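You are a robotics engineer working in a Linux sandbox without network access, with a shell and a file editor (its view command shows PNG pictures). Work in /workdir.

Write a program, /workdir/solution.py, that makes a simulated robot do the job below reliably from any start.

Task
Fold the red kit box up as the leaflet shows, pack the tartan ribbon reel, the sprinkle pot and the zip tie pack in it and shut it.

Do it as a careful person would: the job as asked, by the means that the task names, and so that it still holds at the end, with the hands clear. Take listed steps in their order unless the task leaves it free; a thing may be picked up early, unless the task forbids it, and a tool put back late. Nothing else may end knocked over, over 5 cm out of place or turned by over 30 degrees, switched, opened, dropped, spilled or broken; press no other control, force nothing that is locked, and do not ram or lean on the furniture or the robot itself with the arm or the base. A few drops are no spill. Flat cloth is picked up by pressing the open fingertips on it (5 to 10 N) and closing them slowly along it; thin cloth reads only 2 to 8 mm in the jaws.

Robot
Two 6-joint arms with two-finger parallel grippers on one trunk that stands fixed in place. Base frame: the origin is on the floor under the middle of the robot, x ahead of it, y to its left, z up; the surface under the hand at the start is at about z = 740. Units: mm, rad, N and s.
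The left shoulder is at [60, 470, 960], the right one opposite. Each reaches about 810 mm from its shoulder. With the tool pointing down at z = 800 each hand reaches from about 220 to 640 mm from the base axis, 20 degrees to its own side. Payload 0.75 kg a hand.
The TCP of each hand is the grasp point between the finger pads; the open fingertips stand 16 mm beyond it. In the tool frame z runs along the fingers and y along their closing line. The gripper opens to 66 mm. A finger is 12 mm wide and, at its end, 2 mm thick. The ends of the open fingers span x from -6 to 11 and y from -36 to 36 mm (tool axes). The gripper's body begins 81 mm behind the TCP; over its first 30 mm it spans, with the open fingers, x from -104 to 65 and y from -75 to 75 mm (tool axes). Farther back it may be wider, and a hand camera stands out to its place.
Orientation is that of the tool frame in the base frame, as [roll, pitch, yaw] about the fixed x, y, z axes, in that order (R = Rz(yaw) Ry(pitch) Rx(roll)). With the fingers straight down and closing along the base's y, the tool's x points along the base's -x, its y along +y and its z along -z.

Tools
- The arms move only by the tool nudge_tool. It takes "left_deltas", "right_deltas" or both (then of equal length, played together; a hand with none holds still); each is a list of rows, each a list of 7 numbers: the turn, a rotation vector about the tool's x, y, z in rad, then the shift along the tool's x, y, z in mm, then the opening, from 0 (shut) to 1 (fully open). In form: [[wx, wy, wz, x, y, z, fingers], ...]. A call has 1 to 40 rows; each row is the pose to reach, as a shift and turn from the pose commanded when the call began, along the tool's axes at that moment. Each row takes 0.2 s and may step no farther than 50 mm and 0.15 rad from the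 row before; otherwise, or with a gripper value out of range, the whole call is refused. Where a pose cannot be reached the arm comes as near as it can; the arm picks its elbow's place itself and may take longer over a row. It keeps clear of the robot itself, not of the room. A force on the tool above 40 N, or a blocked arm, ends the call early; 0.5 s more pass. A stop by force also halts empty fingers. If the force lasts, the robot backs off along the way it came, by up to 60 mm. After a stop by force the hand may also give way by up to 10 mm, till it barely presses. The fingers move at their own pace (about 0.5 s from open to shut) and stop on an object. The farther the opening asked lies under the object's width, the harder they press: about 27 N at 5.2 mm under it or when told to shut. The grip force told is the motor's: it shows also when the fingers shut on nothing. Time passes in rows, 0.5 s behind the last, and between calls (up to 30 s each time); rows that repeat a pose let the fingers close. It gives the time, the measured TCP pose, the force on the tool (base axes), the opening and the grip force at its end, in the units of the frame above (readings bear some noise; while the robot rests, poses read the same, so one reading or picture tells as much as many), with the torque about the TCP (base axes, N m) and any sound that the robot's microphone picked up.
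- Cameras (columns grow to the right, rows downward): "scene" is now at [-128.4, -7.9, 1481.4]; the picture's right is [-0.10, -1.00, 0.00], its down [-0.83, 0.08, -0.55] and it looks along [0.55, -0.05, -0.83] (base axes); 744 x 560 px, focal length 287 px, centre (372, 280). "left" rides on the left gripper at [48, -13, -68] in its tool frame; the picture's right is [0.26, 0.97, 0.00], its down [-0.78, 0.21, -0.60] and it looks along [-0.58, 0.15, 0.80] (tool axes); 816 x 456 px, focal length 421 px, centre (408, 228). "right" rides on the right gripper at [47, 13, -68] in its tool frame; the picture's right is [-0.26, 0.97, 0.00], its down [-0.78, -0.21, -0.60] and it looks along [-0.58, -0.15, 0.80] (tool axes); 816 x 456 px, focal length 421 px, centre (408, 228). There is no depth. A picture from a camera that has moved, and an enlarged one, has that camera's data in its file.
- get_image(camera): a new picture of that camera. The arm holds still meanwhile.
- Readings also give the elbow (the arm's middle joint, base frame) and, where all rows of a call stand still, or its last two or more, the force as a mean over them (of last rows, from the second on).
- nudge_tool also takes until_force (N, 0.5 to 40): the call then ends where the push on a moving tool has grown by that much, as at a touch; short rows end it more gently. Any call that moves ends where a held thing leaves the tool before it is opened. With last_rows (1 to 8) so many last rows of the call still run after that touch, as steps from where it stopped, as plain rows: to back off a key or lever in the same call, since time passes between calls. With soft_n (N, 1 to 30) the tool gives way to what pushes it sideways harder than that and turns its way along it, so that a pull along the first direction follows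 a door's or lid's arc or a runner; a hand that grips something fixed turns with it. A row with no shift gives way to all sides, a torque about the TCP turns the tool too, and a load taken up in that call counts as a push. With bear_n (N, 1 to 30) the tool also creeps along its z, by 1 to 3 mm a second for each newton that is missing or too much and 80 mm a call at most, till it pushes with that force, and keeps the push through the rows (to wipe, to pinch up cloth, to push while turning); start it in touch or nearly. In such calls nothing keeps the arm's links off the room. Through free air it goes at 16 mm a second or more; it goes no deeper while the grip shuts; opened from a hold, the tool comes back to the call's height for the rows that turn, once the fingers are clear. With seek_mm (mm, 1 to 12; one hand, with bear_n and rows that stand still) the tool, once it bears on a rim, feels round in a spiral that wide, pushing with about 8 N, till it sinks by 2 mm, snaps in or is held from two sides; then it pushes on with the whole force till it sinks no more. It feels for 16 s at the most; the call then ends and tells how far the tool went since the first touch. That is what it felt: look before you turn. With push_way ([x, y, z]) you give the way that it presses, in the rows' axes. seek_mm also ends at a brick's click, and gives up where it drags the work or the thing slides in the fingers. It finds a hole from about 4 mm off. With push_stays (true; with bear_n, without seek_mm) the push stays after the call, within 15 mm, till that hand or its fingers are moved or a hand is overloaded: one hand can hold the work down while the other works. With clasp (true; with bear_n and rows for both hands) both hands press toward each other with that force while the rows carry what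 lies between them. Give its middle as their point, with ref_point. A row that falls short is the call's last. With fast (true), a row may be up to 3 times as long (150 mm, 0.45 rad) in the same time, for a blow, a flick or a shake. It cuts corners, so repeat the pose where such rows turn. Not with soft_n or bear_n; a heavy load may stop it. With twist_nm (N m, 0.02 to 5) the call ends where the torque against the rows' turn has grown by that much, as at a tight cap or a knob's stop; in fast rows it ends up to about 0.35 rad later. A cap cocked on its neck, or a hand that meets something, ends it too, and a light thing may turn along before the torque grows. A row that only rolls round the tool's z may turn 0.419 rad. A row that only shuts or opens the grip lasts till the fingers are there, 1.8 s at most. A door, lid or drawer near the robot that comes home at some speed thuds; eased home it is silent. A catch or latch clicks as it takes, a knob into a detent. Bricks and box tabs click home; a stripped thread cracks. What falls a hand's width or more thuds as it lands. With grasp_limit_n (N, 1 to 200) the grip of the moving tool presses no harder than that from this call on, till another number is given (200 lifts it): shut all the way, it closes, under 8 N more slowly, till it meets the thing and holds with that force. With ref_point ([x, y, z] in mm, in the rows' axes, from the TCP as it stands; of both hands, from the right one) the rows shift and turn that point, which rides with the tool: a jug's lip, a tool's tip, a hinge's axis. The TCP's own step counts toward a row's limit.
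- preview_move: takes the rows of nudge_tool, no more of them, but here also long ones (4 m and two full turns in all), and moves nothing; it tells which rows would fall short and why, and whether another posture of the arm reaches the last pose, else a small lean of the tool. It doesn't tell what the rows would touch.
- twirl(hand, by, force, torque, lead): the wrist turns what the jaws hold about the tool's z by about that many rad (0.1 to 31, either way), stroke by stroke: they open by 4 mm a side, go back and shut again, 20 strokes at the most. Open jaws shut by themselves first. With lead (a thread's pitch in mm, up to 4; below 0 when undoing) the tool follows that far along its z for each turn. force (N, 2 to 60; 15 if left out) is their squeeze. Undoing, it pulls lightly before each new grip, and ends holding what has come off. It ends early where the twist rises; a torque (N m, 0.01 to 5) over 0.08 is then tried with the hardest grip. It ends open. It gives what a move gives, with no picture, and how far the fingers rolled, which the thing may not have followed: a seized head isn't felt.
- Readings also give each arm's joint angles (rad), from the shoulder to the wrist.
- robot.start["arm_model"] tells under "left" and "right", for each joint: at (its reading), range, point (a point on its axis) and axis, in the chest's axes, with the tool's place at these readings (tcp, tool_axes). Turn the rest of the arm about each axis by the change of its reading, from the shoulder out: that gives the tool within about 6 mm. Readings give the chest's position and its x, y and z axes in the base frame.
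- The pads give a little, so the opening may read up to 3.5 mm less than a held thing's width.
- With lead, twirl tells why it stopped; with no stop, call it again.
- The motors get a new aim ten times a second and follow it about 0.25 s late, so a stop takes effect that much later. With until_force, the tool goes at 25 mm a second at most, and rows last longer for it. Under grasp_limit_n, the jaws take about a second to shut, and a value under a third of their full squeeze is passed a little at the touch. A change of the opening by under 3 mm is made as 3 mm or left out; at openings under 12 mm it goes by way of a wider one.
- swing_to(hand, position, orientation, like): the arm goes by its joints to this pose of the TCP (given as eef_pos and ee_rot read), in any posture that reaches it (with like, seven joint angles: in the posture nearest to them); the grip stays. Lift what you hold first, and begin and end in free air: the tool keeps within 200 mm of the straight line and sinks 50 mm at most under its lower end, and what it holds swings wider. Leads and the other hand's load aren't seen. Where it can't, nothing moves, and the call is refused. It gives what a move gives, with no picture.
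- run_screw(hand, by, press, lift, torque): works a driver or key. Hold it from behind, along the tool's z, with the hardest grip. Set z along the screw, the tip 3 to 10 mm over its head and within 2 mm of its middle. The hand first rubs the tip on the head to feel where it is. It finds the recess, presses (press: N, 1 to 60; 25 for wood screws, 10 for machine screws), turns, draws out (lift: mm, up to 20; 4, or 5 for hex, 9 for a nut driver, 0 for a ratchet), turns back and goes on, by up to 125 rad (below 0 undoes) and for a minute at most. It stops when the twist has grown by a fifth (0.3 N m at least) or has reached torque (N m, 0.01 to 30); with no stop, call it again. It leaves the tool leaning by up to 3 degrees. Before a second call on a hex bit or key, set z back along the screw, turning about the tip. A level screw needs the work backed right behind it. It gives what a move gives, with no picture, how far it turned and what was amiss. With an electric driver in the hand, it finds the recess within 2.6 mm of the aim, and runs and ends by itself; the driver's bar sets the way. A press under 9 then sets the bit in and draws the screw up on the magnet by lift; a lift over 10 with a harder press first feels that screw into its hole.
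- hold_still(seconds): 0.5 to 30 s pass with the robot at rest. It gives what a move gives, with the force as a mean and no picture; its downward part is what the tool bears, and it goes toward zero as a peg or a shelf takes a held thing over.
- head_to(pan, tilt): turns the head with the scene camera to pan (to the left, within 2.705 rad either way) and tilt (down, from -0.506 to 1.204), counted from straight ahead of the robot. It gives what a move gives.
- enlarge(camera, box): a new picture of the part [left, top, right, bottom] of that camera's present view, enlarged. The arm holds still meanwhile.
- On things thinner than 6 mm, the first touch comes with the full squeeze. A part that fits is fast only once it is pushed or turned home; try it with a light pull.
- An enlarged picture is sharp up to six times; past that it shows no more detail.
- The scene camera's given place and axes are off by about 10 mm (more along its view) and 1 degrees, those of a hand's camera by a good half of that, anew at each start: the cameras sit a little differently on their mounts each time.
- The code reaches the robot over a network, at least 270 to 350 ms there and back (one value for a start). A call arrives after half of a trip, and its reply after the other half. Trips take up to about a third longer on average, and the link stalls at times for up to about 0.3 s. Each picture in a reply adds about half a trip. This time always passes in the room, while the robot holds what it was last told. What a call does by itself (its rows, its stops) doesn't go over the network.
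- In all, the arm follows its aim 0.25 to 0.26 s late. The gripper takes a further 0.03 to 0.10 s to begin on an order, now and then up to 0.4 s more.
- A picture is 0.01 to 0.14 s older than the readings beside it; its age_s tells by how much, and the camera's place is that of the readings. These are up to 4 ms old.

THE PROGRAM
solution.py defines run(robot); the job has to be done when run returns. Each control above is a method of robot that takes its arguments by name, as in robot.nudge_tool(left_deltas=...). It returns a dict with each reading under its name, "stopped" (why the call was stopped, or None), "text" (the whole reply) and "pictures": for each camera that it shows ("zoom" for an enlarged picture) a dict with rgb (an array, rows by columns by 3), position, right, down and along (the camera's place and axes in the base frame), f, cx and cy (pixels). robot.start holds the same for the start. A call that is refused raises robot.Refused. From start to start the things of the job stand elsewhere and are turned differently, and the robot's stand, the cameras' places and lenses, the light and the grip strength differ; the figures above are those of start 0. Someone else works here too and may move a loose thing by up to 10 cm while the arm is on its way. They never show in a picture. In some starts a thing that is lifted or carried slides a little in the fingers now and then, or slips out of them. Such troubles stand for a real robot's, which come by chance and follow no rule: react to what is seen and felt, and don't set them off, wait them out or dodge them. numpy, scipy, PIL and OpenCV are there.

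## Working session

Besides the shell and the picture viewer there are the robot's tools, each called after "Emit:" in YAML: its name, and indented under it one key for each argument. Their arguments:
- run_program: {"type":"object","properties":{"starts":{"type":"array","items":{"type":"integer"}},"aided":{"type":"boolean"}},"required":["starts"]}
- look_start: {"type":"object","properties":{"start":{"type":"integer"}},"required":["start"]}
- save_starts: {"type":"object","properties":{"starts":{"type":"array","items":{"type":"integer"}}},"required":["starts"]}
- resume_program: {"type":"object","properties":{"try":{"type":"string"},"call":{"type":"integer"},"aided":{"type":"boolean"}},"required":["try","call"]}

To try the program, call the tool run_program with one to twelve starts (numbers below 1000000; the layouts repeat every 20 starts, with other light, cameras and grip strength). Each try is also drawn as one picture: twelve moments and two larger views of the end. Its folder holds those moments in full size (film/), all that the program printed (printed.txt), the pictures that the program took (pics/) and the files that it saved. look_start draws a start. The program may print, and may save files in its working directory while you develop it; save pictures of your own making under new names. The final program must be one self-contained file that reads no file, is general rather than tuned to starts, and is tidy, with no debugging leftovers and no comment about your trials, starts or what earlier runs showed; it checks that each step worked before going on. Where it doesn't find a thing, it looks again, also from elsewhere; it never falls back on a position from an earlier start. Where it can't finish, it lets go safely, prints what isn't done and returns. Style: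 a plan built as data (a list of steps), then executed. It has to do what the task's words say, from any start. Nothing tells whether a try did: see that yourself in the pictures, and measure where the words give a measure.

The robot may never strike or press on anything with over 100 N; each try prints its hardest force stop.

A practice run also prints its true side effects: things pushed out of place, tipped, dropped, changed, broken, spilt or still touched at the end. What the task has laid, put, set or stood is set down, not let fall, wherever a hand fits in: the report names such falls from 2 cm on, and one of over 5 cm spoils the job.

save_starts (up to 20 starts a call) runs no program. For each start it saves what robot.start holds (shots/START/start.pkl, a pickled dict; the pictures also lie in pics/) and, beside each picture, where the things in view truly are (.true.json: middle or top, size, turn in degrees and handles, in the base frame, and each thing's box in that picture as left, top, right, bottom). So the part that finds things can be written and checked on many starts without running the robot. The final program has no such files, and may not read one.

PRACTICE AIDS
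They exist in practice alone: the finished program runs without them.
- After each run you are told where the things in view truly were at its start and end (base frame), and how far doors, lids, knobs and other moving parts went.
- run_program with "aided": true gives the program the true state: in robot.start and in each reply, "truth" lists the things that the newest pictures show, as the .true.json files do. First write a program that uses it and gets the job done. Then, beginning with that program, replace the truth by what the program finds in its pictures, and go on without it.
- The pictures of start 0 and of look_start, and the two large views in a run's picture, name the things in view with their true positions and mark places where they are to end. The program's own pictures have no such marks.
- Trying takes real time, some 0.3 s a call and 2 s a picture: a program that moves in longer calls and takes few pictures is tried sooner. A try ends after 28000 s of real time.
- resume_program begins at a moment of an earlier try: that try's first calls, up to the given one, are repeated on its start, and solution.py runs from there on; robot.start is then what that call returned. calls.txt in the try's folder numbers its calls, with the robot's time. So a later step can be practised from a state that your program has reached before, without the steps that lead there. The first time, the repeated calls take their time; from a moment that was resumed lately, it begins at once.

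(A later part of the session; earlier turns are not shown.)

```bash
cd /workdir && ls && ls src && wc -l src/*.py && cat mk.sh
```

```text
__pycache__
detail.txt
dev
geo_truth.py
log.txt
mk.sh
pics
runs
shots
solution.py
src
start0
a_base.py
b_arm.py
c_box.py
d_sight.py
e_table.py
f_rig.py
g_plan.py
h_calib.py
i_walls.py
j_lid.py
k_items.py
z_run.py
  132 src/a_base.py
  119 src/b_arm.py
  113 src/c_box.py
  216 src/d_sight.py
   77 src/e_table.py
  183 src/f_rig.py
  383 src/g_plan.py
  194 src/h_calib.py
  254 src/i_walls.py
  169 src/j_lid.py
  160 src/k_items.py
   89 src/z_run.py
 2089 total
#!/bin/bash
# mk.sh final | mk.sh dev [STOP text] [state.pkl] [extra.py]
cd /workdir
python3 - "$@" <<'PY'
import sys,glob,base64
a=sys.argv[1:]+['']*4
s='\n\n'.join(open(f).read().rstrip('\n')+'\n' for f in sorted(glob.glob('src/[a-z]_*.py')))
if a[0]=='dev':
    s+="\nSTOP=%r\nSTATE=%r\n"%(a[1],base64.b64encode(open(a[2],'rb').read()).decode() if a[2] else '')+open('dev/harness.py').read()+(open(a[3]).read() if a[3] else '')
open('solution.py','w').write(s)
PY
python3 -c "import solution" && wc -l solution.py
```

```bash
cd /workdir && cat src/a_base.py src/b_arm.py src/c_box.py
```

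```text
"""Folds the red kit box as its leaflet shows, packs the three trims in it and shuts it.

The box is followed in the scene camera as a jointed model, and the flat blank serves as
the target on which cameras and arms are calibrated. One hand holds the box down while
the other folds. Card springs back, so each crease is bent past its angle and then looked
at again. PLAN, at the end of the file, lists the steps.

Lengths are in mm and forces in N; creases and leans are in degrees, joints in rad.
"""
import re
from collections import namedtuple
from functools import partial
from itertools import product

import cv2
import numpy as np
from scipy.optimize import least_squares
from scipy.spatial.transform import Rotation

TABLE = 740.0
X, Y, UP = np.eye(3)
NOTHING = np.zeros(3)
DOWN = np.diag([-1.0, 1.0, -1.0])


class Stuck(Exception):
    """A step cannot go on the way it was planned."""


# ---------------------------------------------------------------------------- geometry

def sin(degrees):
    return np.sin(np.radians(degrees))


def cos(degrees):
    return np.cos(np.radians(degrees))


def tan(degrees):
    return np.tan(np.radians(degrees))


def norm(v):
    return np.linalg.norm(v, axis=-1)


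def unit(v):
    v = np.asarray(v, float)
    return v / (norm(v)[..., None] + 1e-12)


def cross(a, b):
    return np.array([a[1] * b[2] - a[2] * b[1], a[2] * b[0] - a[0] * b[2],
                     a[0] * b[1] - a[1] * b[0]])


def spin(axis, angle):
    """Rotation about a unit axis by an angle in rad."""
    x, y, z = axis
    K = np.array([[0, -z, y], [z, 0, -x], [-y, x, 0]])
    return np.eye(3) + np.sin(angle) * K + (1 - np.cos(angle)) * K @ K


def turn(axis, degrees):
    return spin(axis, np.radians(degrees))


def rotvec(R):
    return Rotation.from_matrix(R).as_rotvec()


def frame(z, y):
    """Orientation with the given z axis and a y axis as near as can be to the given one."""
    z = unit(z)
    y = unit(y - z * (z @ y))
    return np.array([cross(y, z), y, z]).T


def pose(R, p):
    T = np.eye(4)
    T[:3, :3], T[:3, 3] = R, p
    return T


def on_table(x, y, yaw):
    return pose(turn(UP, yaw), (x, y, TABLE))


def heading(T):
    return np.degrees(np.arctan2(T[1, 0], T[0, 0]))


def twist(x):
    """Pose from a rotation vector and a shift."""
    return pose(spin(unit(x[:3]), norm(x[:3])), x[3:6])


def inv(T):
    return pose(T[:3, :3].T, -T[:3, :3].T @ T[:3, 3])


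def apply(T, points):
    return np.asarray(points, float) @ T[:3, :3].T + T[:3, 3]


def shifted(T, by):
    return pose(T[:3, :3], T[:3, 3] + by)


def between(A, B, t):
    step = twist(np.r_[rotvec(A[:3, :3].T @ B[:3, :3]) * t, NOTHING])
    return shifted(A @ step, (B[:3, 3] - A[:3, 3]) * t)


def count_steps(A, B, length, angle):
    """How many steps of at most this length and angle (rad) lead from pose A to pose B."""
    need = max(norm(B[:3, 3] - A[:3, 3]) / length, norm(rotvec(A[:3, :3].T @ B[:3, :3])) / angle)
    return max(1, int(np.ceil(need - 1e-6)))


def line(A, B, length, angle):
    n = count_steps(A, B, length, angle)
    return [between(A, B, k / n) for k in range(1, n + 1)]


def block_distance(points, low, high):
    """Signed distance of points from an axis-aligned block."""
    d = np.maximum(np.asarray(low) - points, points - np.asarray(high))
    return norm(np.maximum(d, 0)) + np.minimum(d.max(-1), 0)


# ---------------------------------------------------------------------------- the arms

SIGN = {'left': -1.0, 'right': 1.0}
OTHER = {'left': 'right', 'right': 'left'}
SHOULDER = {hand: np.array([60, -470 * s, 960.0]) for hand, s in SIGN.items()}
JOINT_LOW = np.array([-3.054, -1.815, 0.035, -3.054, -1.832, -3.054])
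JOINT_HIGH = np.array([3.054, 1.221, 3.106, 3.054, 2.199, 3.054])
FLANGE = np.array([[0, 0, 1.0], [0, 1, 0], [-1, 0, 0]])
UPPER_ARM, CRANK, FOREARM, HAND = np.hypot(60, 300), np.arctan2(60, 300), 300.0, 200.0
FULL_GAP = 66.0
TIP_Z, TIP_X = 15.6, (-2.84, 7.06)

# How the soft joints fall short: sag per N m of weight, friction band, stiffness in N m/rad.
SAG = np.array([0, 2.85, 1.5, 9, 5, 0]) * 1e-3
BAND = np.array([3, 12.5, 8, 3, 5, 3.3]) * 1e-3
BAND_PER_LOAD = np.array([0, 1, 0, 0, 0, 0]) * 1e-3
STIFFNESS = np.array([150, 265, 227, 100, 150, 30.0])


def linkage(hand, q):
    """The tool's pose, and a point on each joint's axis and that axis."""
    s, shoulder = SIGN[hand], SHOULDER[hand]
    R0 = spin(UP, s * q[0])
    elbow = shoulder + R0 @ spin(Y, q[1]) @ (60, 0, 300)
    R2 = R0 @ spin(Y, q[1] + q[2] - np.pi / 2)
    wrist = elbow + FOREARM * R2[:, 0]
    R3 = R2 @ spin(X, s * q[3])
    R5 = R3 @ spin(Y, q[4]) @ spin(X, s * q[5])
    points = np.array([shoulder, shoulder, elbow, wrist, wrist, wrist])
    axes = np.array([s * UP, R0[:, 1], R0[:, 1], s * R2[:, 0], R3[:, 1], s * R5[:, 0]])
    return pose(R5 @ FLANGE, wrist + HAND * R5[:, 0]), points, axes


def fk(hand, q):
    return linkage(hand, q)[0]


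def ik(hand, T, near=None):
    """Joint angles (elbow up) for a tool pose, or None where it is out of reach."""
    s, d = SIGN[hand], T[:3, 3] - HAND * T[:3, 2] - SHOULDER[hand]
    out, far = np.hypot(d[0], d[1]), norm(d)
    if far > UPPER_ARM + FOREARM - 1:
        return None
    spread = np.clip((UPPER_ARM ** 2 + far ** 2 - FOREARM ** 2) / (2 * UPPER_ARM * far), -1, 1)
    upper = np.pi / 2 - np.arctan2(d[2], out) - np.arccos(spread)
    fore = np.arctan2(UPPER_ARM * np.cos(upper) - d[2], out - UPPER_ARM * np.sin(upper))
    swing = np.arctan2(d[1], d[0])
    M = (spin(UP, swing) @ spin(Y, fore)).T @ T[:3, :3] @ FLANGE.T
    rolls = s * np.arctan2((M[1, 0], M[0, 1]), (-M[2, 0], M[0, 2]))
    q = np.array([s * swing, upper - CRANK, fore - upper + CRANK + np.pi / 2,
                  rolls[0], np.arccos(np.clip(M[0, 0], -1, 1)), rolls[1]])
    if near is None:
        return q
    flipped = q * (1, 1, 1, 1, -1, 1) - np.pi * np.sign(q) * (0, 0, 0, 1, 0, 1)
    return min(q, flipped, key=lambda option: np.abs(option - near).sum())


def margin(q):
    """How far a posture keeps from the joints' limits."""
    return -1 if q is None else min((q - JOINT_LOW).min(), (JOINT_HIGH - q).min())


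def tip(gap=0, side=0):
    """A fingertip (side 1 or -1), or the point between the two, in the tool frame."""
    return np.array([np.mean(TIP_X), side * gap / 2, TIP_Z])


def jacobian(hand, q):
    T, points, axes = linkage(hand, q)
    return np.r_[np.cross(axes, apply(T, tip()) - points).T / 1000, axes.T]


def weight_torques(hand, q):
    T, points, axes = linkage(hand, q)
    torques = np.zeros(6)
    for kg, middle, joints in ((0.9, points[2], 2), (0.55, points[3], 4),
                               (0.9, apply(T, (-8, 0, -110)), 6)):
        levers = (np.cross(UP, middle - points) * axes).sum(1)
        torques[:joints] += 9.81e-3 * kg * levers[:joints]
    return torques


def hand_outline(hand):
    """Points on the hand's surface in the tool frame, and how each moves as the jaws open."""
    fingers = [(x, side * y, TIP_Z - d, side / 2) for d in (0, 10, 22, 36, 50, 66, 86)
               for side in (1, -1) for x in (TIP_X[0] - .365 * min(d, 70), TIP_X[1] + .194 * d)
               for y in (.1 * d, 1.75 + .46 * min(d, 62))]
    rail = product((-25, 25), np.linspace(-75, 75, 7), (-76, -102), [0])
    camera = [(x, 13 * SIGN[hand] + y, z, 0) for x, z in ((38, -62), (65, -82), (60, -110))
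              for y in (-22, 22)]
    motor = product((-104, -65), (-30, 30), (-90, -135), [0])
    return np.array([*fingers, *rail, *camera, *motor], float)


HAND_OUTLINE = {hand: hand_outline(hand) for hand in SIGN}


def hand_points(hand, gap):
    """The hand's outline at an opening; the first 24 points lie near the fingertips."""
    return HAND_OUTLINE[hand][:, :3] + HAND_OUTLINE[hand][:, 3:] * gap * Y


def arm_spheres(hand, q, gap):
    """Spheres (x, y, z, radius) that stand in for the hand and the forearm."""
    T, points, _ = linkage(hand, q)
    spheres = [(0, side * (gap / 2 + y), z, r) for side in (1, -1)
               for y, z, r in ((2, 8, 8), (7, -12, 14), (13, -35, 21), (17, -60, 27))]
    spheres += [(0, y, -88, 28) for y in (-55, -28, 0, 28, 55)]
    spheres += [(48, 13 * SIGN[hand], -84, 30), (-48, 0, -112, 32), (-80, 0, -112, 32),
                (0, 0, -125, 42), (0, 0, -165, 42), (0, 0, -205, 48)]
    spheres = np.array(spheres, float)
    forearm = points[3] + np.outer((.15, .35, .55, .75, 1), points[2] - points[3])
    return np.r_[np.c_[apply(T, spheres[:, :3]), spheres[:, 3]], np.c_[forearm, [45] * 5]]


def sphere_gap(A, B):
    return (norm(A[:, None, :3] - B[None, :, :3]) - A[:, None, 3] - B[None, :, 3]).min()


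# ---------------------------------------------------------------------------- the box
# The box frame has its origin under the middle of the base, y toward the lid and x toward
# the right side. Panels are given as they lie in the flat blank; 0 degrees is flat.

CARD = 3.0
Panel = namedtuple('Panel', 'parent hinge way outline')


def box_panels():
    def across(parent, y, way, half):
        return Panel(parent, (0, y, CARD / 2), way * Y, half + [(-a, b) for a, b in half[::-1]])

    panels = {
        'base': across(None, 0, 0, [(96.4, -101.7), (96.4, 101.7)]),
        'front wall': across('base', -101.7, -1, [(97.5, -152.6), (97.5, -101.7)]),
        'wall top': across('front wall', -152.6, -1, [(93, -159.5), (93, -152.6)]),
        'inner wall': across('wall top', -159.5, -1, [
            (35, -207.5), (37, -210.5), (69, -210.5), (71, -207.5), (90.3, -207.5), (93, -159.5)]),
        'back wall': across('base', 101.7, 1, [(96, 101.7), (96, 152.7)]),
        'lid': across('back wall', 152.7, 1, [(92, 152.7), (92, 346)]),
        'flap': across('lid', 346, 1, [(86.5, 346), (75.5, 389)])}
    for side, s in (('right', 1), ('left', -1)):
        for name, parent, hinge, way, outline in (
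                ('side', 'base', (96.4, 0), s * X,
                 [(96.4, -98.3), (146.6, -98.3), (146.6, 98.3), (96.4, 98.3)]),
                ('front ear', f'{side} side', (121, -98.3), -Y,
                 [(99.4, -157.3), (134.5, -157.3), (144.3, -138), (144.3, -98.3), (99.4, -98.3)]),
                ('back ear', f'{side} side', (121, 98.3), Y,
                 [(99.4, 98.3), (144.5, 98.3), (144.5, 137), (135, 156.3), (99.4, 156.3)]),
                ('wing', 'lid', (92, 250), s * X,
                 [(92, 158.5), (100, 160), (109, 166), (117.5, 176), (126, 189.5), (134.5, 206),
                  (134.5, 322.5), (92, 338.5)])):
            panels[f'{side} {name}'] = Panel(parent, (s * hinge[0], hinge[1], CARD / 2), way,
                                             [(s * x, y) for x, y in outline][::s])
    return panels


PANELS = box_panels()
NAMES = list(PANELS)
HINGES = NAMES[1:]
FLAT = dict.fromkeys(HINGES, 0.0)
CORNERS = {name: np.c_[p.outline, np.zeros(len(p.outline))] for name, p in PANELS.items()}
ROLL = ('front wall', 'wall top', 'inner wall')
BACK = ('back wall', 'lid', 'flap')
WINGS = ('right wing', 'left wing')


def carries(hinge, name):
    """Whether a panel moves with a hinge."""
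    return name == hinge or name is not None and carries(hinge, PANELS[name].parent)


def family(hinge):
    return [name for name in NAMES if carries(hinge, name)]


CARRIED = np.array([[carries(hinge, name) for hinge in HINGES] for name in NAMES])


def place(name, angles):
    """Pose of a panel in the box frame; creases that are not given lie flat."""
    return np.eye(4) if name == 'base' else place(PANELS[name].parent, angles) @ bend(name, angles)


def bend(name, angles):
    panel = PANELS[name]
    R = turn(cross(panel.way, UP), angles.get(name, 0))
    return pose(R, panel.hinge - R @ panel.hinge)


def places(angles):
    """Poses of all panels, in the order of NAMES."""
    found = {'base': np.eye(4)}
    for name in HINGES:
        found[name] = found[PANELS[name].parent] @ bend(name, angles)
    return np.array(list(found.values()))


def rim_samples(spacing):
    """Points along every outline: panel, point, direction, and whether the edge is a cut."""
    rows = []
    for k, name in enumerate(NAMES):
        creases = [p for n, p in PANELS.items() if name in (n, p.parent) and p.parent]
        for a, b in zip(CORNERS[name], np.roll(CORNERS[name], -1, 0)):
            cut = not any(abs((a - p.hinge) @ p.way) + abs((b - p.hinge) @ p.way) < 1
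                          for p in creases)
            n = int(norm(b - a) / spacing + .3)
            rows += [(k, a + (b - a) * (i + .5) / n, unit(b - a), cut) for i in range(n)]
    return [np.array(column) for column in zip(*rows)]


def hull_planes():
    """For each panel, lines (a, b, c) that all have a x + b y + c < 0 inside it."""
    planes = np.tile([0, 0, -1.0], (len(NAMES), 8, 1))
    for k, name in enumerate(NAMES):
        hull = cv2.convexHull(np.float32(PANELS[name].outline))[:, 0]
        out = unit((np.roll(hull, -1, 0) - hull)[:, ::-1] * (1, -1))
        planes[k, :len(hull)] = np.c_[out, -(out * hull).sum(1)]
    return planes


HULLS = hull_planes()


OUTLINE = rim_samples(18.0)


def box_points(B, angles):
    """Points along all edges of the box when it stands at B."""
    F = (B @ places(angles))[OUTLINE[0]]
    return np.einsum('nij,nj->ni', F[:, :3, :3], OUTLINE[1]) + F[:, :3, 3]
```

```bash
cd /workdir && cat src/d_sight.py src/e_table.py src/f_rig.py
```

```text
# ---------------------------------------------------------------------------- seeing the box

RIMS = rim_samples(5.0)
BORDERS = {name: np.linspace(c, np.roll(c, -1, 0), 10, axis=1).reshape(-1, 3)
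           for name, c in CORNERS.items()}
Edges = namedtuple('Edges', 'panel point pixel normal tan mask')
Fit = namedtuple('Fit', 'camera angles seen share score')


def camera_pose(picture):
    axes = np.array([picture['right'], picture['down'], picture['along']]).T
    return pose(axes, picture['position'])


def sample(image, pixels):
    at = (pixels - 0.5).astype(np.float32)
    return cv2.remap(image, at[..., 0], at[..., 1], cv2.INTER_LINEAR,
                     borderMode=cv2.BORDER_REPLICATE)


def disc(size):
    return cv2.getStructuringElement(cv2.MORPH_ELLIPSE, (size, size))


def peaks(strength, good, reach):
    """For each row, the offset from its middle of the best good peak, and whether it has one."""
    offsets = np.arange(strength.shape[1]) - strength.shape[1] // 2
    merit = np.where(good, strength / (1 + (2 * offsets / reach) ** 2), 0)[:, 1:-1]
    merit *= (strength[:, 1:-1] >= strength[:, :-2]) & (strength[:, 1:-1] >= strength[:, 2:])
    rows, k = np.arange(len(merit)), merit.argmax(1) + 1
    a, b, c = (strength[rows, k + d] for d in (-1, 0, 1))
    return offsets[k] + np.clip((a - c) / np.minimum(a - 2 * b + c, -1e-6) / 2, -1, 1), \
        merit[rows, k - 1] > 0


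class View:
    """A picture, with how red each pixel is and where the robot's dark parts hide the scene."""

    def __init__(self, picture, black=0):
        self.f, self.centre = picture['f'], np.array([picture['cx'], picture['cy']])
        self.camera = camera_pose(picture)
        self.rgb = cv2.GaussianBlur(picture['rgb'].astype(np.float32), (0, 0), 0.7)
        self.size = np.array(self.rgb.shape[1::-1])
        red, green, _ = cv2.split(self.rgb)
        self.chroma = red - green
        self.red = np.minimum(self.chroma / (red + green + 20), 0.42)
        dark = self.rgb.max(2) < np.where((self.red < 0.24) & (self.red > -0.1), 80, black)
        dark = cv2.morphologyEx(np.uint8(dark), cv2.MORPH_OPEN, disc(7))
        self.hidden = np.float32(cv2.dilate(dark, disc(9)))
        self.card = np.clip((self.red - 0.26) / 0.08, -1, 1) * (1 - self.hidden)

    def project(self, camera, points):
        d = (points - camera[:3, 3]) @ camera[:3, :3]
        return self.centre + self.f * d[..., :2] / np.maximum(d[..., 2:], 1)

    def cast(self, camera, pixels, z):
        """Where the rays through pixels meet the level z."""
        d = (np.asarray(pixels, float) - self.centre) / self.f @ camera[:3, :2].T + camera[:3, 2]
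        return camera[:3, 3] + d * (z - camera[2, 3]) / d[..., 2:]

    def inside(self, pixels, border=3):
        return ((pixels > border) & (pixels < self.size - border)).all(-1)

    def edges(self, camera, angles):
        """Where the box, seen from this pose in its frame, shows red against something else."""
        F, eye = places(angles), camera[:3, 3]
        eyes = np.einsum('kji,kj->ki', F[:, :3, :3], eye - F[:, :3, 3])
        face = np.where(eyes[:, 2] > CARD / 2, CARD, 0)
        mask = np.zeros(self.size[::-1], np.uint8)
        for name, T, z in zip(NAMES, F, face):
            border = apply(T, BORDERS[name] + z * UP)
            border = border[(border - eye) @ camera[:3, 2] > 10]
            if len(border):
                cv2.fillPoly(mask, [np.int32((self.project(camera, border) - 0.5) * 8)], 1, shift=3)

        k, point, way, cut = RIMS
        out = np.cross(way, UP)
        near, far = point + face[k, None] * UP, point + (CARD - face[k, None]) * UP
        local = np.array([near, far, near + way, near + out])
        world = np.einsum('nij,mnj->mni', F[k, :3, :3], local) + F[k, :3, 3]
        at, behind, ahead, beside = self.project(camera, world)
        rays = (world[0] - eye) @ F[:, :3, :3]
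        hit = (CARD / 2 - eyes[:, 2:]) / (rays[..., 2] + 1e-9)
        spots = eyes[:, None, :2] + hit[..., None] * rays[..., :2]
        within = (spots @ HULLS[:, :, :2].transpose(0, 2, 1) + HULLS[:, None, :, 2] < 1).all(2)
        within &= (hit > 0) & (hit < 1 - 2 / norm(world[0] - eye))
        within[k, np.arange(len(k))] = False
        seen = ~within.any(0) & self.inside(at) & ((world[0] - eye) @ camera[:3, 2] > 30)

        normal = unit((ahead - at)[:, ::-1] * (1, -1))
        band = cut & (((eyes[k] - near) * out).sum(1) > 0)
        normal *= np.sign(((beside - at + band[:, None] * (behind - at)) * normal).sum(1))[:, None]
        width = band * ((behind - at) * normal).sum(1)
        band &= (width > 1.2) & ((world[3] - world[0])[:, 2] > 0.45)
        blurred = np.where(band | (width <= 0), 0, 1.5 / np.maximum(width, 2.5))[:, None]
        near, at = near + blurred * (far - near), at + blurred * (behind - at)

        def covered(pixels):
            column, row = np.clip(pixels, 0, self.size - 1).astype(int).T
            return mask[row, column] > 0

        first = seen & covered(at - 2.5 * normal) & (band | ~covered(at + 2.5 * normal))
        second = seen & band & covered(behind + 2.5 * normal)
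        return Edges(np.r_[k[first], k[second]], np.r_[near[first], far[second]],
                     np.r_[at[first], behind[second]], np.r_[normal[first], -normal[second]],
                     np.r_[band[first], band[second]], mask)

    def profiles(self, edges, reach):
        """Across each edge: how sharply red falls off, where that can be card, and if in sight."""
        offsets = np.arange(-reach - 3, reach + 3.5)
        pixels = edges.pixel[:, None] + offsets[:, None] * edges.normal[:, None]
        red, hidden = sample(self.red, pixels), sample(self.hidden, pixels)[:, 2:-2] > 0.5
        hidden |= ~self.inside(pixels[:, 2:-2])
        level = np.where(edges.tan[:, None], red, sample(self.chroma, pixels))
        fall, inner = level[:, 1:-3] - level[:, 3:-1], level[:, :-4]
        outer = np.minimum(level[:, 3:-1], level[:, 4:]) / np.where(edges.tan, .72, .55)[:, None]
        good = (red[:, :-4] > 0.28) & (fall > inner / 8) & (outer < inner) & ~hidden
        return fall, good, ~hidden[:, reach + 1]

    def match(self, edges, reach):
        """The edges that have a partner in the picture, moved to the partner's pixel."""
        if not len(edges.panel):
            return edges
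        offset, found = peaks(*self.profiles(edges, reach)[:2], reach)
        edges = edges._replace(pixel=edges.pixel + offset[:, None] * edges.normal)
        return Edges(*(column[found] for column in edges[:-1]), edges.mask)

    def judge(self, camera, angles, reach=2):
        """How well a guess explains the picture, and the share of its edges that are there."""
        edges = self.edges(camera, angles)
        if not len(edges.panel):
            return -np.inf, 0
        _, good, shown = self.profiles(edges, reach)
        found = (good[:, 1:-1].any(1) & shown).sum()
        area = cv2.mean(self.card, edges.mask)[0] * cv2.countNonZero(edges.mask)
        scale = self.f / norm(camera[:3, 3])
        return found - 0.45 * shown.sum() + area / (60 * scale ** 2), found / max(shown.sum(), 40)

    def refine(self, camera, angles, slack, hinge_slack, reaches):
        """Fits the camera's pose in the box frame and the creases to the picture's edges.

        slack says how far the box may turn (rad) and shift, hinge_slack how far a crease may.
        """
        prior = np.r_[slack, np.radians(np.ones(len(HINGES)) * hinge_slack) + 1e-6]
        total, doubt, angles = np.zeros(len(prior)), prior, dict(angles)
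        for reach in reaches:
            found = self.match(self.edges(camera, angles), reach)
            if len(found.panel) < 12:
                break
            F = places(angles)
            P = np.einsum('nij,nj->ni', F[found.panel, :3, :3], found.point) + F[found.panel, :3, 3]
            d = (P - camera[:3, 3]) @ camera[:3, :3]
            slope = np.c_[found.normal, -(found.normal * d[:, :2]).sum(1) / d[:, 2]]
            slope = self.f * slope / d[:, 2:] @ camera[:3, :3].T
            J = [np.cross(P, slope), slope]
            for j, name in enumerate(HINGES):
                lever = P - apply(F[j + 1], PANELS[name].hinge)
                axis = F[j + 1, :3, :3] @ cross(PANELS[name].way, UP)
                J.append((np.cross(lever, slope) @ axis * CARRIED[found.panel, j])[:, None])
            J = np.hstack(J) * prior
            error = ((found.pixel - self.project(camera, P)) * found.normal).sum(1)
            step = np.zeros(len(prior))
            for width in np.geomspace(reach, max(reach / 5, 0.7), 6):
                weighted = J.T / (1 + ((error - J @ step) / width) ** 2) ** 2 / (2 * width) ** 2
                covariance = np.linalg.inv(weighted @ J + np.eye(len(prior)))
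                step = covariance @ (weighted @ error - total)
            total, doubt = total + step, np.sqrt(np.diag(covariance)) * prior
            camera = inv(twist(step[:6] * prior[:6])) @ camera
            for name, change in zip(HINGES, np.degrees(step[6:] * prior[6:])):
                angles[name] += change
        score, share = self.judge(camera, angles)
        edges = self.edges(camera, angles)
        support = CARRIED[self.match(edges, 2).panel].sum(0) / (CARRIED[edges.panel].sum(0) + 4)
        seen = {name for name, d, s in zip(HINGES, np.degrees(doubt[6:]), support)
                if d < 3 and s > 0.35}
        return Fit(camera, angles, seen, share, score)


SLIDING = np.array([.001, .001, .05, 12, 12, .3])
PLAN_X, PLAN_Y = np.mgrid[40:860:5.0, -880:640:5.0]


def plan_view(view, image):
    """An image laid out on the table's plane, on the grid PLAN_X, PLAN_Y."""
    pixels = view.project(view.camera, np.dstack([PLAN_X, PLAN_Y, np.full_like(PLAN_X, TABLE)]))
    return sample(image, pixels) * view.inside(pixels)


def follow(view, camera, angles, guesses):
    """Fits the box to a view; guesses gives the range in which to look for some creases."""
    slack = np.array([15 if name in guesses else 0.7 for name in HINGES])
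    fit = view.refine(camera, angles, SLIDING, 0.7, (24, 12, 6, 3))
    for name, (low, high) in guesses.items():
        step = 1.2 if name in BACK[:2] else 3
        tries = [{**fit.angles, name: a} for a in np.arange(low, high + step, step)]
        best = max(tries, key=lambda guess: view.judge(fit.camera, guess, 3)[0])
        fit = view.refine(fit.camera, best, SLIDING, slack, (8, 4))
    return view.refine(fit.camera, fit.angles, SLIDING, slack, (6, 3, 3))


def search(view, angles, near, yaws):
    """The likeliest places of the box on the whole table; near is where it last was."""
    seen, found = np.float32(plan_view(view, view.card)), []
    for yaw in yaws:
        B, shape = on_table(*near, yaw), np.zeros((181, 181), np.uint8)
        for name, F in zip(NAMES, places(angles)):
            pixels = view.project(view.camera, apply(B @ F, CORNERS[name]))
            cells = (view.cast(view.camera, pixels, TABLE)[:, :2] - near) / 5 + 90
            cv2.fillPoly(shape, [np.int32(cells[:, ::-1] * 8)], 1, shift=3)
        template = np.float32(shape * 2.0 - cv2.dilate(shape, disc(7)))
        scores = cv2.matchTemplate(np.pad(seen, 90), template, cv2.TM_CCORR)
        cell = np.unravel_index(scores.argmax(), scores.shape)
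        found.append((scores[cell], PLAN_X[cell], PLAN_Y[cell], yaw))
    return [on_table(*spot[1:]) for spot in sorted(found, reverse=True)[:3]]


# ---------------------------------------------------------------------------- seeing the table
# A mark is an outline on a thing inside of which a tint is stronger than outside. Where
# the outline faces the camera it lies lower by its drop.

Block = namedtuple('Block', 'pose low high')
Mark = namedtuple('Mark', 'tint rim out drop', defaults=(0,))
Shape = namedtuple('Shape', 'block marks')
TINTS = {'light': lambda r, g, b: np.log(np.minimum(np.minimum(r, g), b) + 10) / 0.12,
         'dark': lambda r, g, b: -np.log(np.maximum(np.maximum(r, g), b) + 10) / 0.5,
         'yellow': lambda r, g, b: np.maximum(np.minimum(r, g) - b, 0) / (r + g + b + 30) / 0.1,
         'blue': lambda r, g, b: np.maximum(b - np.maximum(r, 0.8 * g), 0) / (r + g + b + 30) / 0.08}


def circle(radius, z, facing=1):
    angles = np.arange(0, 360, 12)
    out = np.c_[cos(angles), sin(angles), 0 * angles]
    return radius * out + z * UP, facing * out


def oblong(tint, placed, low, high, drop=0):
    """A block whose top face shows as a rectangle of this tint."""
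    t = np.linspace(0.08, 0.92, 10)
    rim = np.r_[np.c_[t, 0 * t], np.c_[t, 0 * t + 1], np.c_[0 * t, t], np.c_[0 * t + 1, t]]
    rim = low + np.c_[rim, np.ones(len(rim))] * np.subtract(high, low)
    out = np.repeat([-Y, Y, -X, X], len(t), 0)
    return Shape(Block(placed, low, high), [Mark(tint, rim, out, drop)])


def cylinder(radius, height, *marks):
    return Shape(Block(SUPPORTED, (-radius, -radius, 0), (radius, radius, height)), marks)


SUPPORTED = pose(np.eye(3), 3.5 * UP)
PLATFORM = Block(np.eye(4), (-400, -700, 765), (176, 700, 833))
LEAFLET = oblong('light', pose(turn(Y, 27 - 90), NOTHING), (0, -210, -70), (297, 210, 0))
TRAY = oblong('light', np.eye(4), (-140, -80, 0), (140, 80, 12))
ITEMS = {
    'tartan ribbon reel': cylinder(28, 25, Mark('dark', *circle(6, 25)),
                                   Mark('light', *circle(28, 25), 2)),
    'sprinkle pot': cylinder(25, 26, Mark('blue', *circle(25, 26), 7),
                             Mark('blue', *circle(19, 26, -1))),
    'zip tie pack': oblong('yellow', SUPPORTED, (-55, -18, 0), (55, 18, 20), 20)}


def spot_shape(view, shape, spans, widths):
    """Where, among the spans of x, y and yaw, a shape fits a view best: its block and a merit."""
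    tints = {mark.tint: TINTS[mark.tint](*cv2.split(view.rgb)) for mark in shape.marks}
    for width in widths:
        places = np.array(list(product(*spans[:2], [0])))
        found = []
        for yaw in spans[2]:
            T, merit = on_table(0, 0, yaw) @ shape.block.pose, 0
            eye = apply(inv(T), view.camera[:3, 3] - places.mean(0))
            for tint, rim, out, drop in shape.marks:
                rim = rim - np.outer(((eye - rim) * out).sum(1) > 0, drop * UP)
                points = apply(T, [rim - width * out, rim + width * out])
                inner, outer = view.project(view.camera, points[:, None] + places[:, None])
                step = np.clip(sample(tints[tint], inner) - sample(tints[tint], outer), -0.4, 1)
                weight = np.where(sample(view.hidden, outer) > 0, 0.3, 1) * view.inside(inner)
                merit += (step * weight).mean(1) / len(shape.marks)
            found.append((merit.max(), *places[merit.argmax(), :2], yaw))
        merit, *best = max(found)
        spans = [middle + np.arange(-4, 5) * np.ptp(span[:2]) / 3 if len(span) > 1 else span
                 for middle, span in zip(best, spans)]
    return shape.block._replace(pose=on_table(*best) @ shape.block.pose), merit


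def red_heaps(view, B):
    """Blocks for the large red things that lie beside the flat blank."""
    blank = np.zeros(PLAN_X.shape, np.uint8)
    cells = (box_points(B, FLAT)[:, 1::-1] - (PLAN_Y[0, 0], PLAN_X[0, 0])) / 5
    cv2.fillConvexPoly(blank, cv2.convexHull(np.int32(cells)), 1)
    red = np.uint8((plan_view(view, view.card) > 0.3) & (cv2.dilate(blank, disc(9)) == 0))
    count, labels = cv2.connectedComponents(cv2.morphologyEx(red, cv2.MORPH_CLOSE, disc(7)))
    heaps = [np.c_[PLAN_X[labels == k], PLAN_Y[labels == k]] for k in range(1, count)]
    return [Block(np.eye(4), (*heap.min(0), TABLE), (*heap.max(0), TABLE + 60))
            for heap in heaps if len(heap) > 300]
# ---------------------------------------------------------------------------- the robot at work

class Moved(Stuck):
    """The box is not where the step expected it."""


def read_pose(reply, hand):
    R = Rotation.from_euler('xyz', reply[f'{hand}_ee_rot']).as_matrix()
    return pose(R, reply[f'{hand}_eef_pos'])


class Arm:
    """What an arm is aiming at, and what is known of its errors."""

    def __init__(self, hand, start):
        self.hand, self.command = hand, read_pose(start, hand)
        self.q, self.gap, self.push = ik(hand, self.command), FULL_GAP, NOTHING
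        self.way, self.trim, self.offsets = np.zeros((3, 6))
        self.tool = np.eye(4)
        self.mount = self.told_mount = inv(self.command) @ camera_pose(start['pictures'][hand])

    def goal(self):
        return fk(self.hand, self.q + self.offsets) @ self.tool

    def solve(self, T):
        """The joint readings at which the tool is truly at T."""
        q = ik(self.hand, T @ inv(self.tool))
        if margin(q) < 0.03:
            raise Stuck(f'the {self.hand} hand does not reach')
        return q - self.offsets

    def aim(self, q, push):
        """The pose to command so that the soft joints come to q while the hand pushes."""
        self.way = np.clip(self.way + (q - self.q) / 0.0015, -1, 1)
        self.q, self.push = q, push
        load = weight_torques(self.hand, q)
        friction = self.way * (BAND + BAND_PER_LOAD * np.abs(load))
        spring = jacobian(self.hand, q)[:3].T @ push / STIFFNESS
        return fk(self.hand, q + self.trim - SAG * load + friction + spring)

    def spheres(self):
        return arm_spheres(self.hand, self.q + self.offsets, self.gap)


class Job:
    """The robot, and all that is known of the box and the things around it."""

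    def __init__(self, robot):
        self.robot, self.reply = robot, robot.start
        self.arms = {hand: Arm(hand, robot.start) for hand in SIGN}
        self.scene, self.scene_mount = View(robot.start['pictures']['scene']), np.eye(4)
        self.box, self.angles, self.calibrated = None, dict(FLAT), False
        self.things, self.items, self.packed = {'platform': PLATFORM}, {}, {}
        self.clicks, self.attempt = 0, 0

    def call(self, name, **arguments):
        try:
            reply = getattr(self.robot, name)(**arguments)
        except self.robot.Refused as refusal:
            raise Stuck(f'{name} was refused: {refusal}')
        self.clicks += sum(text.count('click') for text in re.findall('heard.*', reply['text']))
        if 't' in reply:
            self.reply = reply
        return reply

    def reading(self, hand, name):
        return self.reply[f'{hand}_{name}']

    def joints(self, hand):
        coarse = np.delete(self.reading(hand, 'joint angles'), 2)
        fine = ik(hand, read_pose(self.reply, hand), coarse)
        return coarse if fine is None else fine

    def where(self, hand):
        """Where the tool truly is."""
        arm = self.arms[hand]
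        return fk(hand, self.joints(hand) + arm.offsets) @ arm.tool

    def wait(self, seconds):
        self.call('hold_still', seconds=float(seconds))

    def swing(self, hand, T):
        """Moves through free air to an absolute pose, from which all later rows count."""
        arm = self.arms[hand]
        command = arm.aim(arm.solve(T), NOTHING)
        self.call('swing_to', hand=hand, position=command[:3, 3].tolist(),
                  orientation=Rotation.from_matrix(command[:3, :3]).as_euler('xyz').tolist(),
                  like=np.insert(arm.q, 2, 0).tolist())
        arm.command = command

    def play(self, paths, carrying=False, **options):
        """Takes hands along equally long paths of (true pose, opening, push)."""
        rows = []
        for points in zip(*paths.values()):
            moves = [(self.arms[h], self.arms[h].q, self.arms[h].solve(T), gap, push)
                     for h, (T, gap, push) in zip(paths, points)]
            parts = int(max(np.abs(new - old).max() for _, old, new, *_ in moves) / 0.125) + 1
            for t in np.arange(1, parts + 1) / parts:
                rows.append({arm.hand: (arm.aim(old + (new - old) * t, push), gap)
                             for arm, old, new, gap, push in moves})
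            for arm, *_, gap, _ in moves:
                arm.gap = gap
        for _ in range(6):
            rows = self.send(rows, options)
            if rows is None:
                return
            if carrying or 'left the tool' not in self.reply['text']:
                break
        for hand in paths:
            self.arms[hand].q, self.arms[hand].push = self.joints(hand), NOTHING
        raise Stuck(f'a move ended early ({self.reply["stopped"] or "out of reach"})')

    def send(self, rows, options):
        """Sends rows of commanded poses in calls of allowed size; gives those left after a stop."""
        while rows:
            last, sent = {hand: self.arms[hand].command for hand in rows[0]}, []
            deltas = {f'{hand}_deltas': [] for hand in last}
            while rows and len(sent) < 40:
                n = max(count_steps(last[h], T, 48, 0.145) for h, (T, _) in rows[0].items())
                sent.append(rows.pop(0) if n == 1 else
                            {h: (between(last[h], T, 1 / n), gap) for h, (T, gap) in rows[0].items()})
                for hand, (T, gap) in sent[-1].items():
                    D, last[hand] = inv(self.arms[hand].command) @ T, T
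                    row = np.r_[rotvec(D[:3, :3]), D[:3, 3], np.clip(gap / FULL_GAP, 0, 1)]
                    deltas[f'{hand}_deltas'].append(row.tolist())
            reply = self.call('nudge_tool', **deltas, **options)
            reset = 'is now the measured one' in reply['text']
            for hand in last:
                self.arms[hand].command = read_pose(reply, hand) if reset else last[hand]
            if reply['stopped'] or 'out of reach' in reply['text']:
                row = re.search(r'in row (\d+)', reply['text'])
                return sent[int(row.group(1)) - 1 if row else 0:] + rows
        return None

    def overview(self):
        self.scene = View(self.call('get_image', camera='scene')['pictures']['scene'])
        self.scene.camera = self.scene.camera @ self.scene_mount
        return self.scene

    def zoom(self, points, border):
        """An enlarged view from the scene camera that takes in the points."""
        pixels, size = self.scene.project(self.scene.camera, points), self.scene.size
        low, high = pixels.min(0) - border, pixels.max(0) + border
        half = np.clip(((high - low) / size).max(), 1 / 6, 1) * size / 2
        middle = np.clip((low + high) / 2, half, size - half)
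        box = np.round(np.r_[middle - half, middle + half]).astype(int).tolist()
        view = View(self.call('enlarge', camera='scene', box=box)['pictures']['zoom'])
        view.camera = view.camera @ self.scene_mount
        return view

    def hand_view(self, hand):
        view = View(self.call('get_image', camera=hand)['pictures'][hand], black=66)
        view.camera = self.where(hand) @ self.arms[hand].mount
        return view

    def look(self, guesses={}):
        """Finds the box and the guessed creases anew; gives the creases that could be seen."""
        states = [{**self.angles, **{name: span[k] for name, span in guesses.items()}}
                  for k in (0, 1)] + [self.angles]
        view = self.zoom(np.concatenate([box_points(self.box, state) for state in states]), 8)
        fit = follow(view, inv(self.box) @ view.camera, self.angles, guesses)
        if fit.share < 0.7:
            fits = [(fit, view)]
            yaws = heading(self.box) + np.arange(-48, 49, 4)
            for B in search(self.overview(), self.angles, self.box[:2, 3], yaws)[:2]:
                view = self.zoom(np.concatenate([box_points(B, state) for state in states]), 12)
                fits.append((follow(view, inv(B) @ view.camera, self.angles, guesses), view))
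            fit, view = max(fits, key=lambda pair: pair[0].share)
            if fit.share < 0.55:
                raise Stuck('the box is not to be seen')
        B = view.camera @ inv(fit.camera)
        self.box = on_table(B[0, 3], B[1, 3], heading(B))
        self.angles.update({name: fit.angles[name] for name in guesses if name in fit.seen})
        return fit.seen

    def check_box(self):
        """Follows a small shift of the box; a large one calls for a new plan."""
        before = self.box
        self.look()
        if count_steps(before, self.box, 14, 0.09) > 1:
            raise Moved('the box has moved')
```

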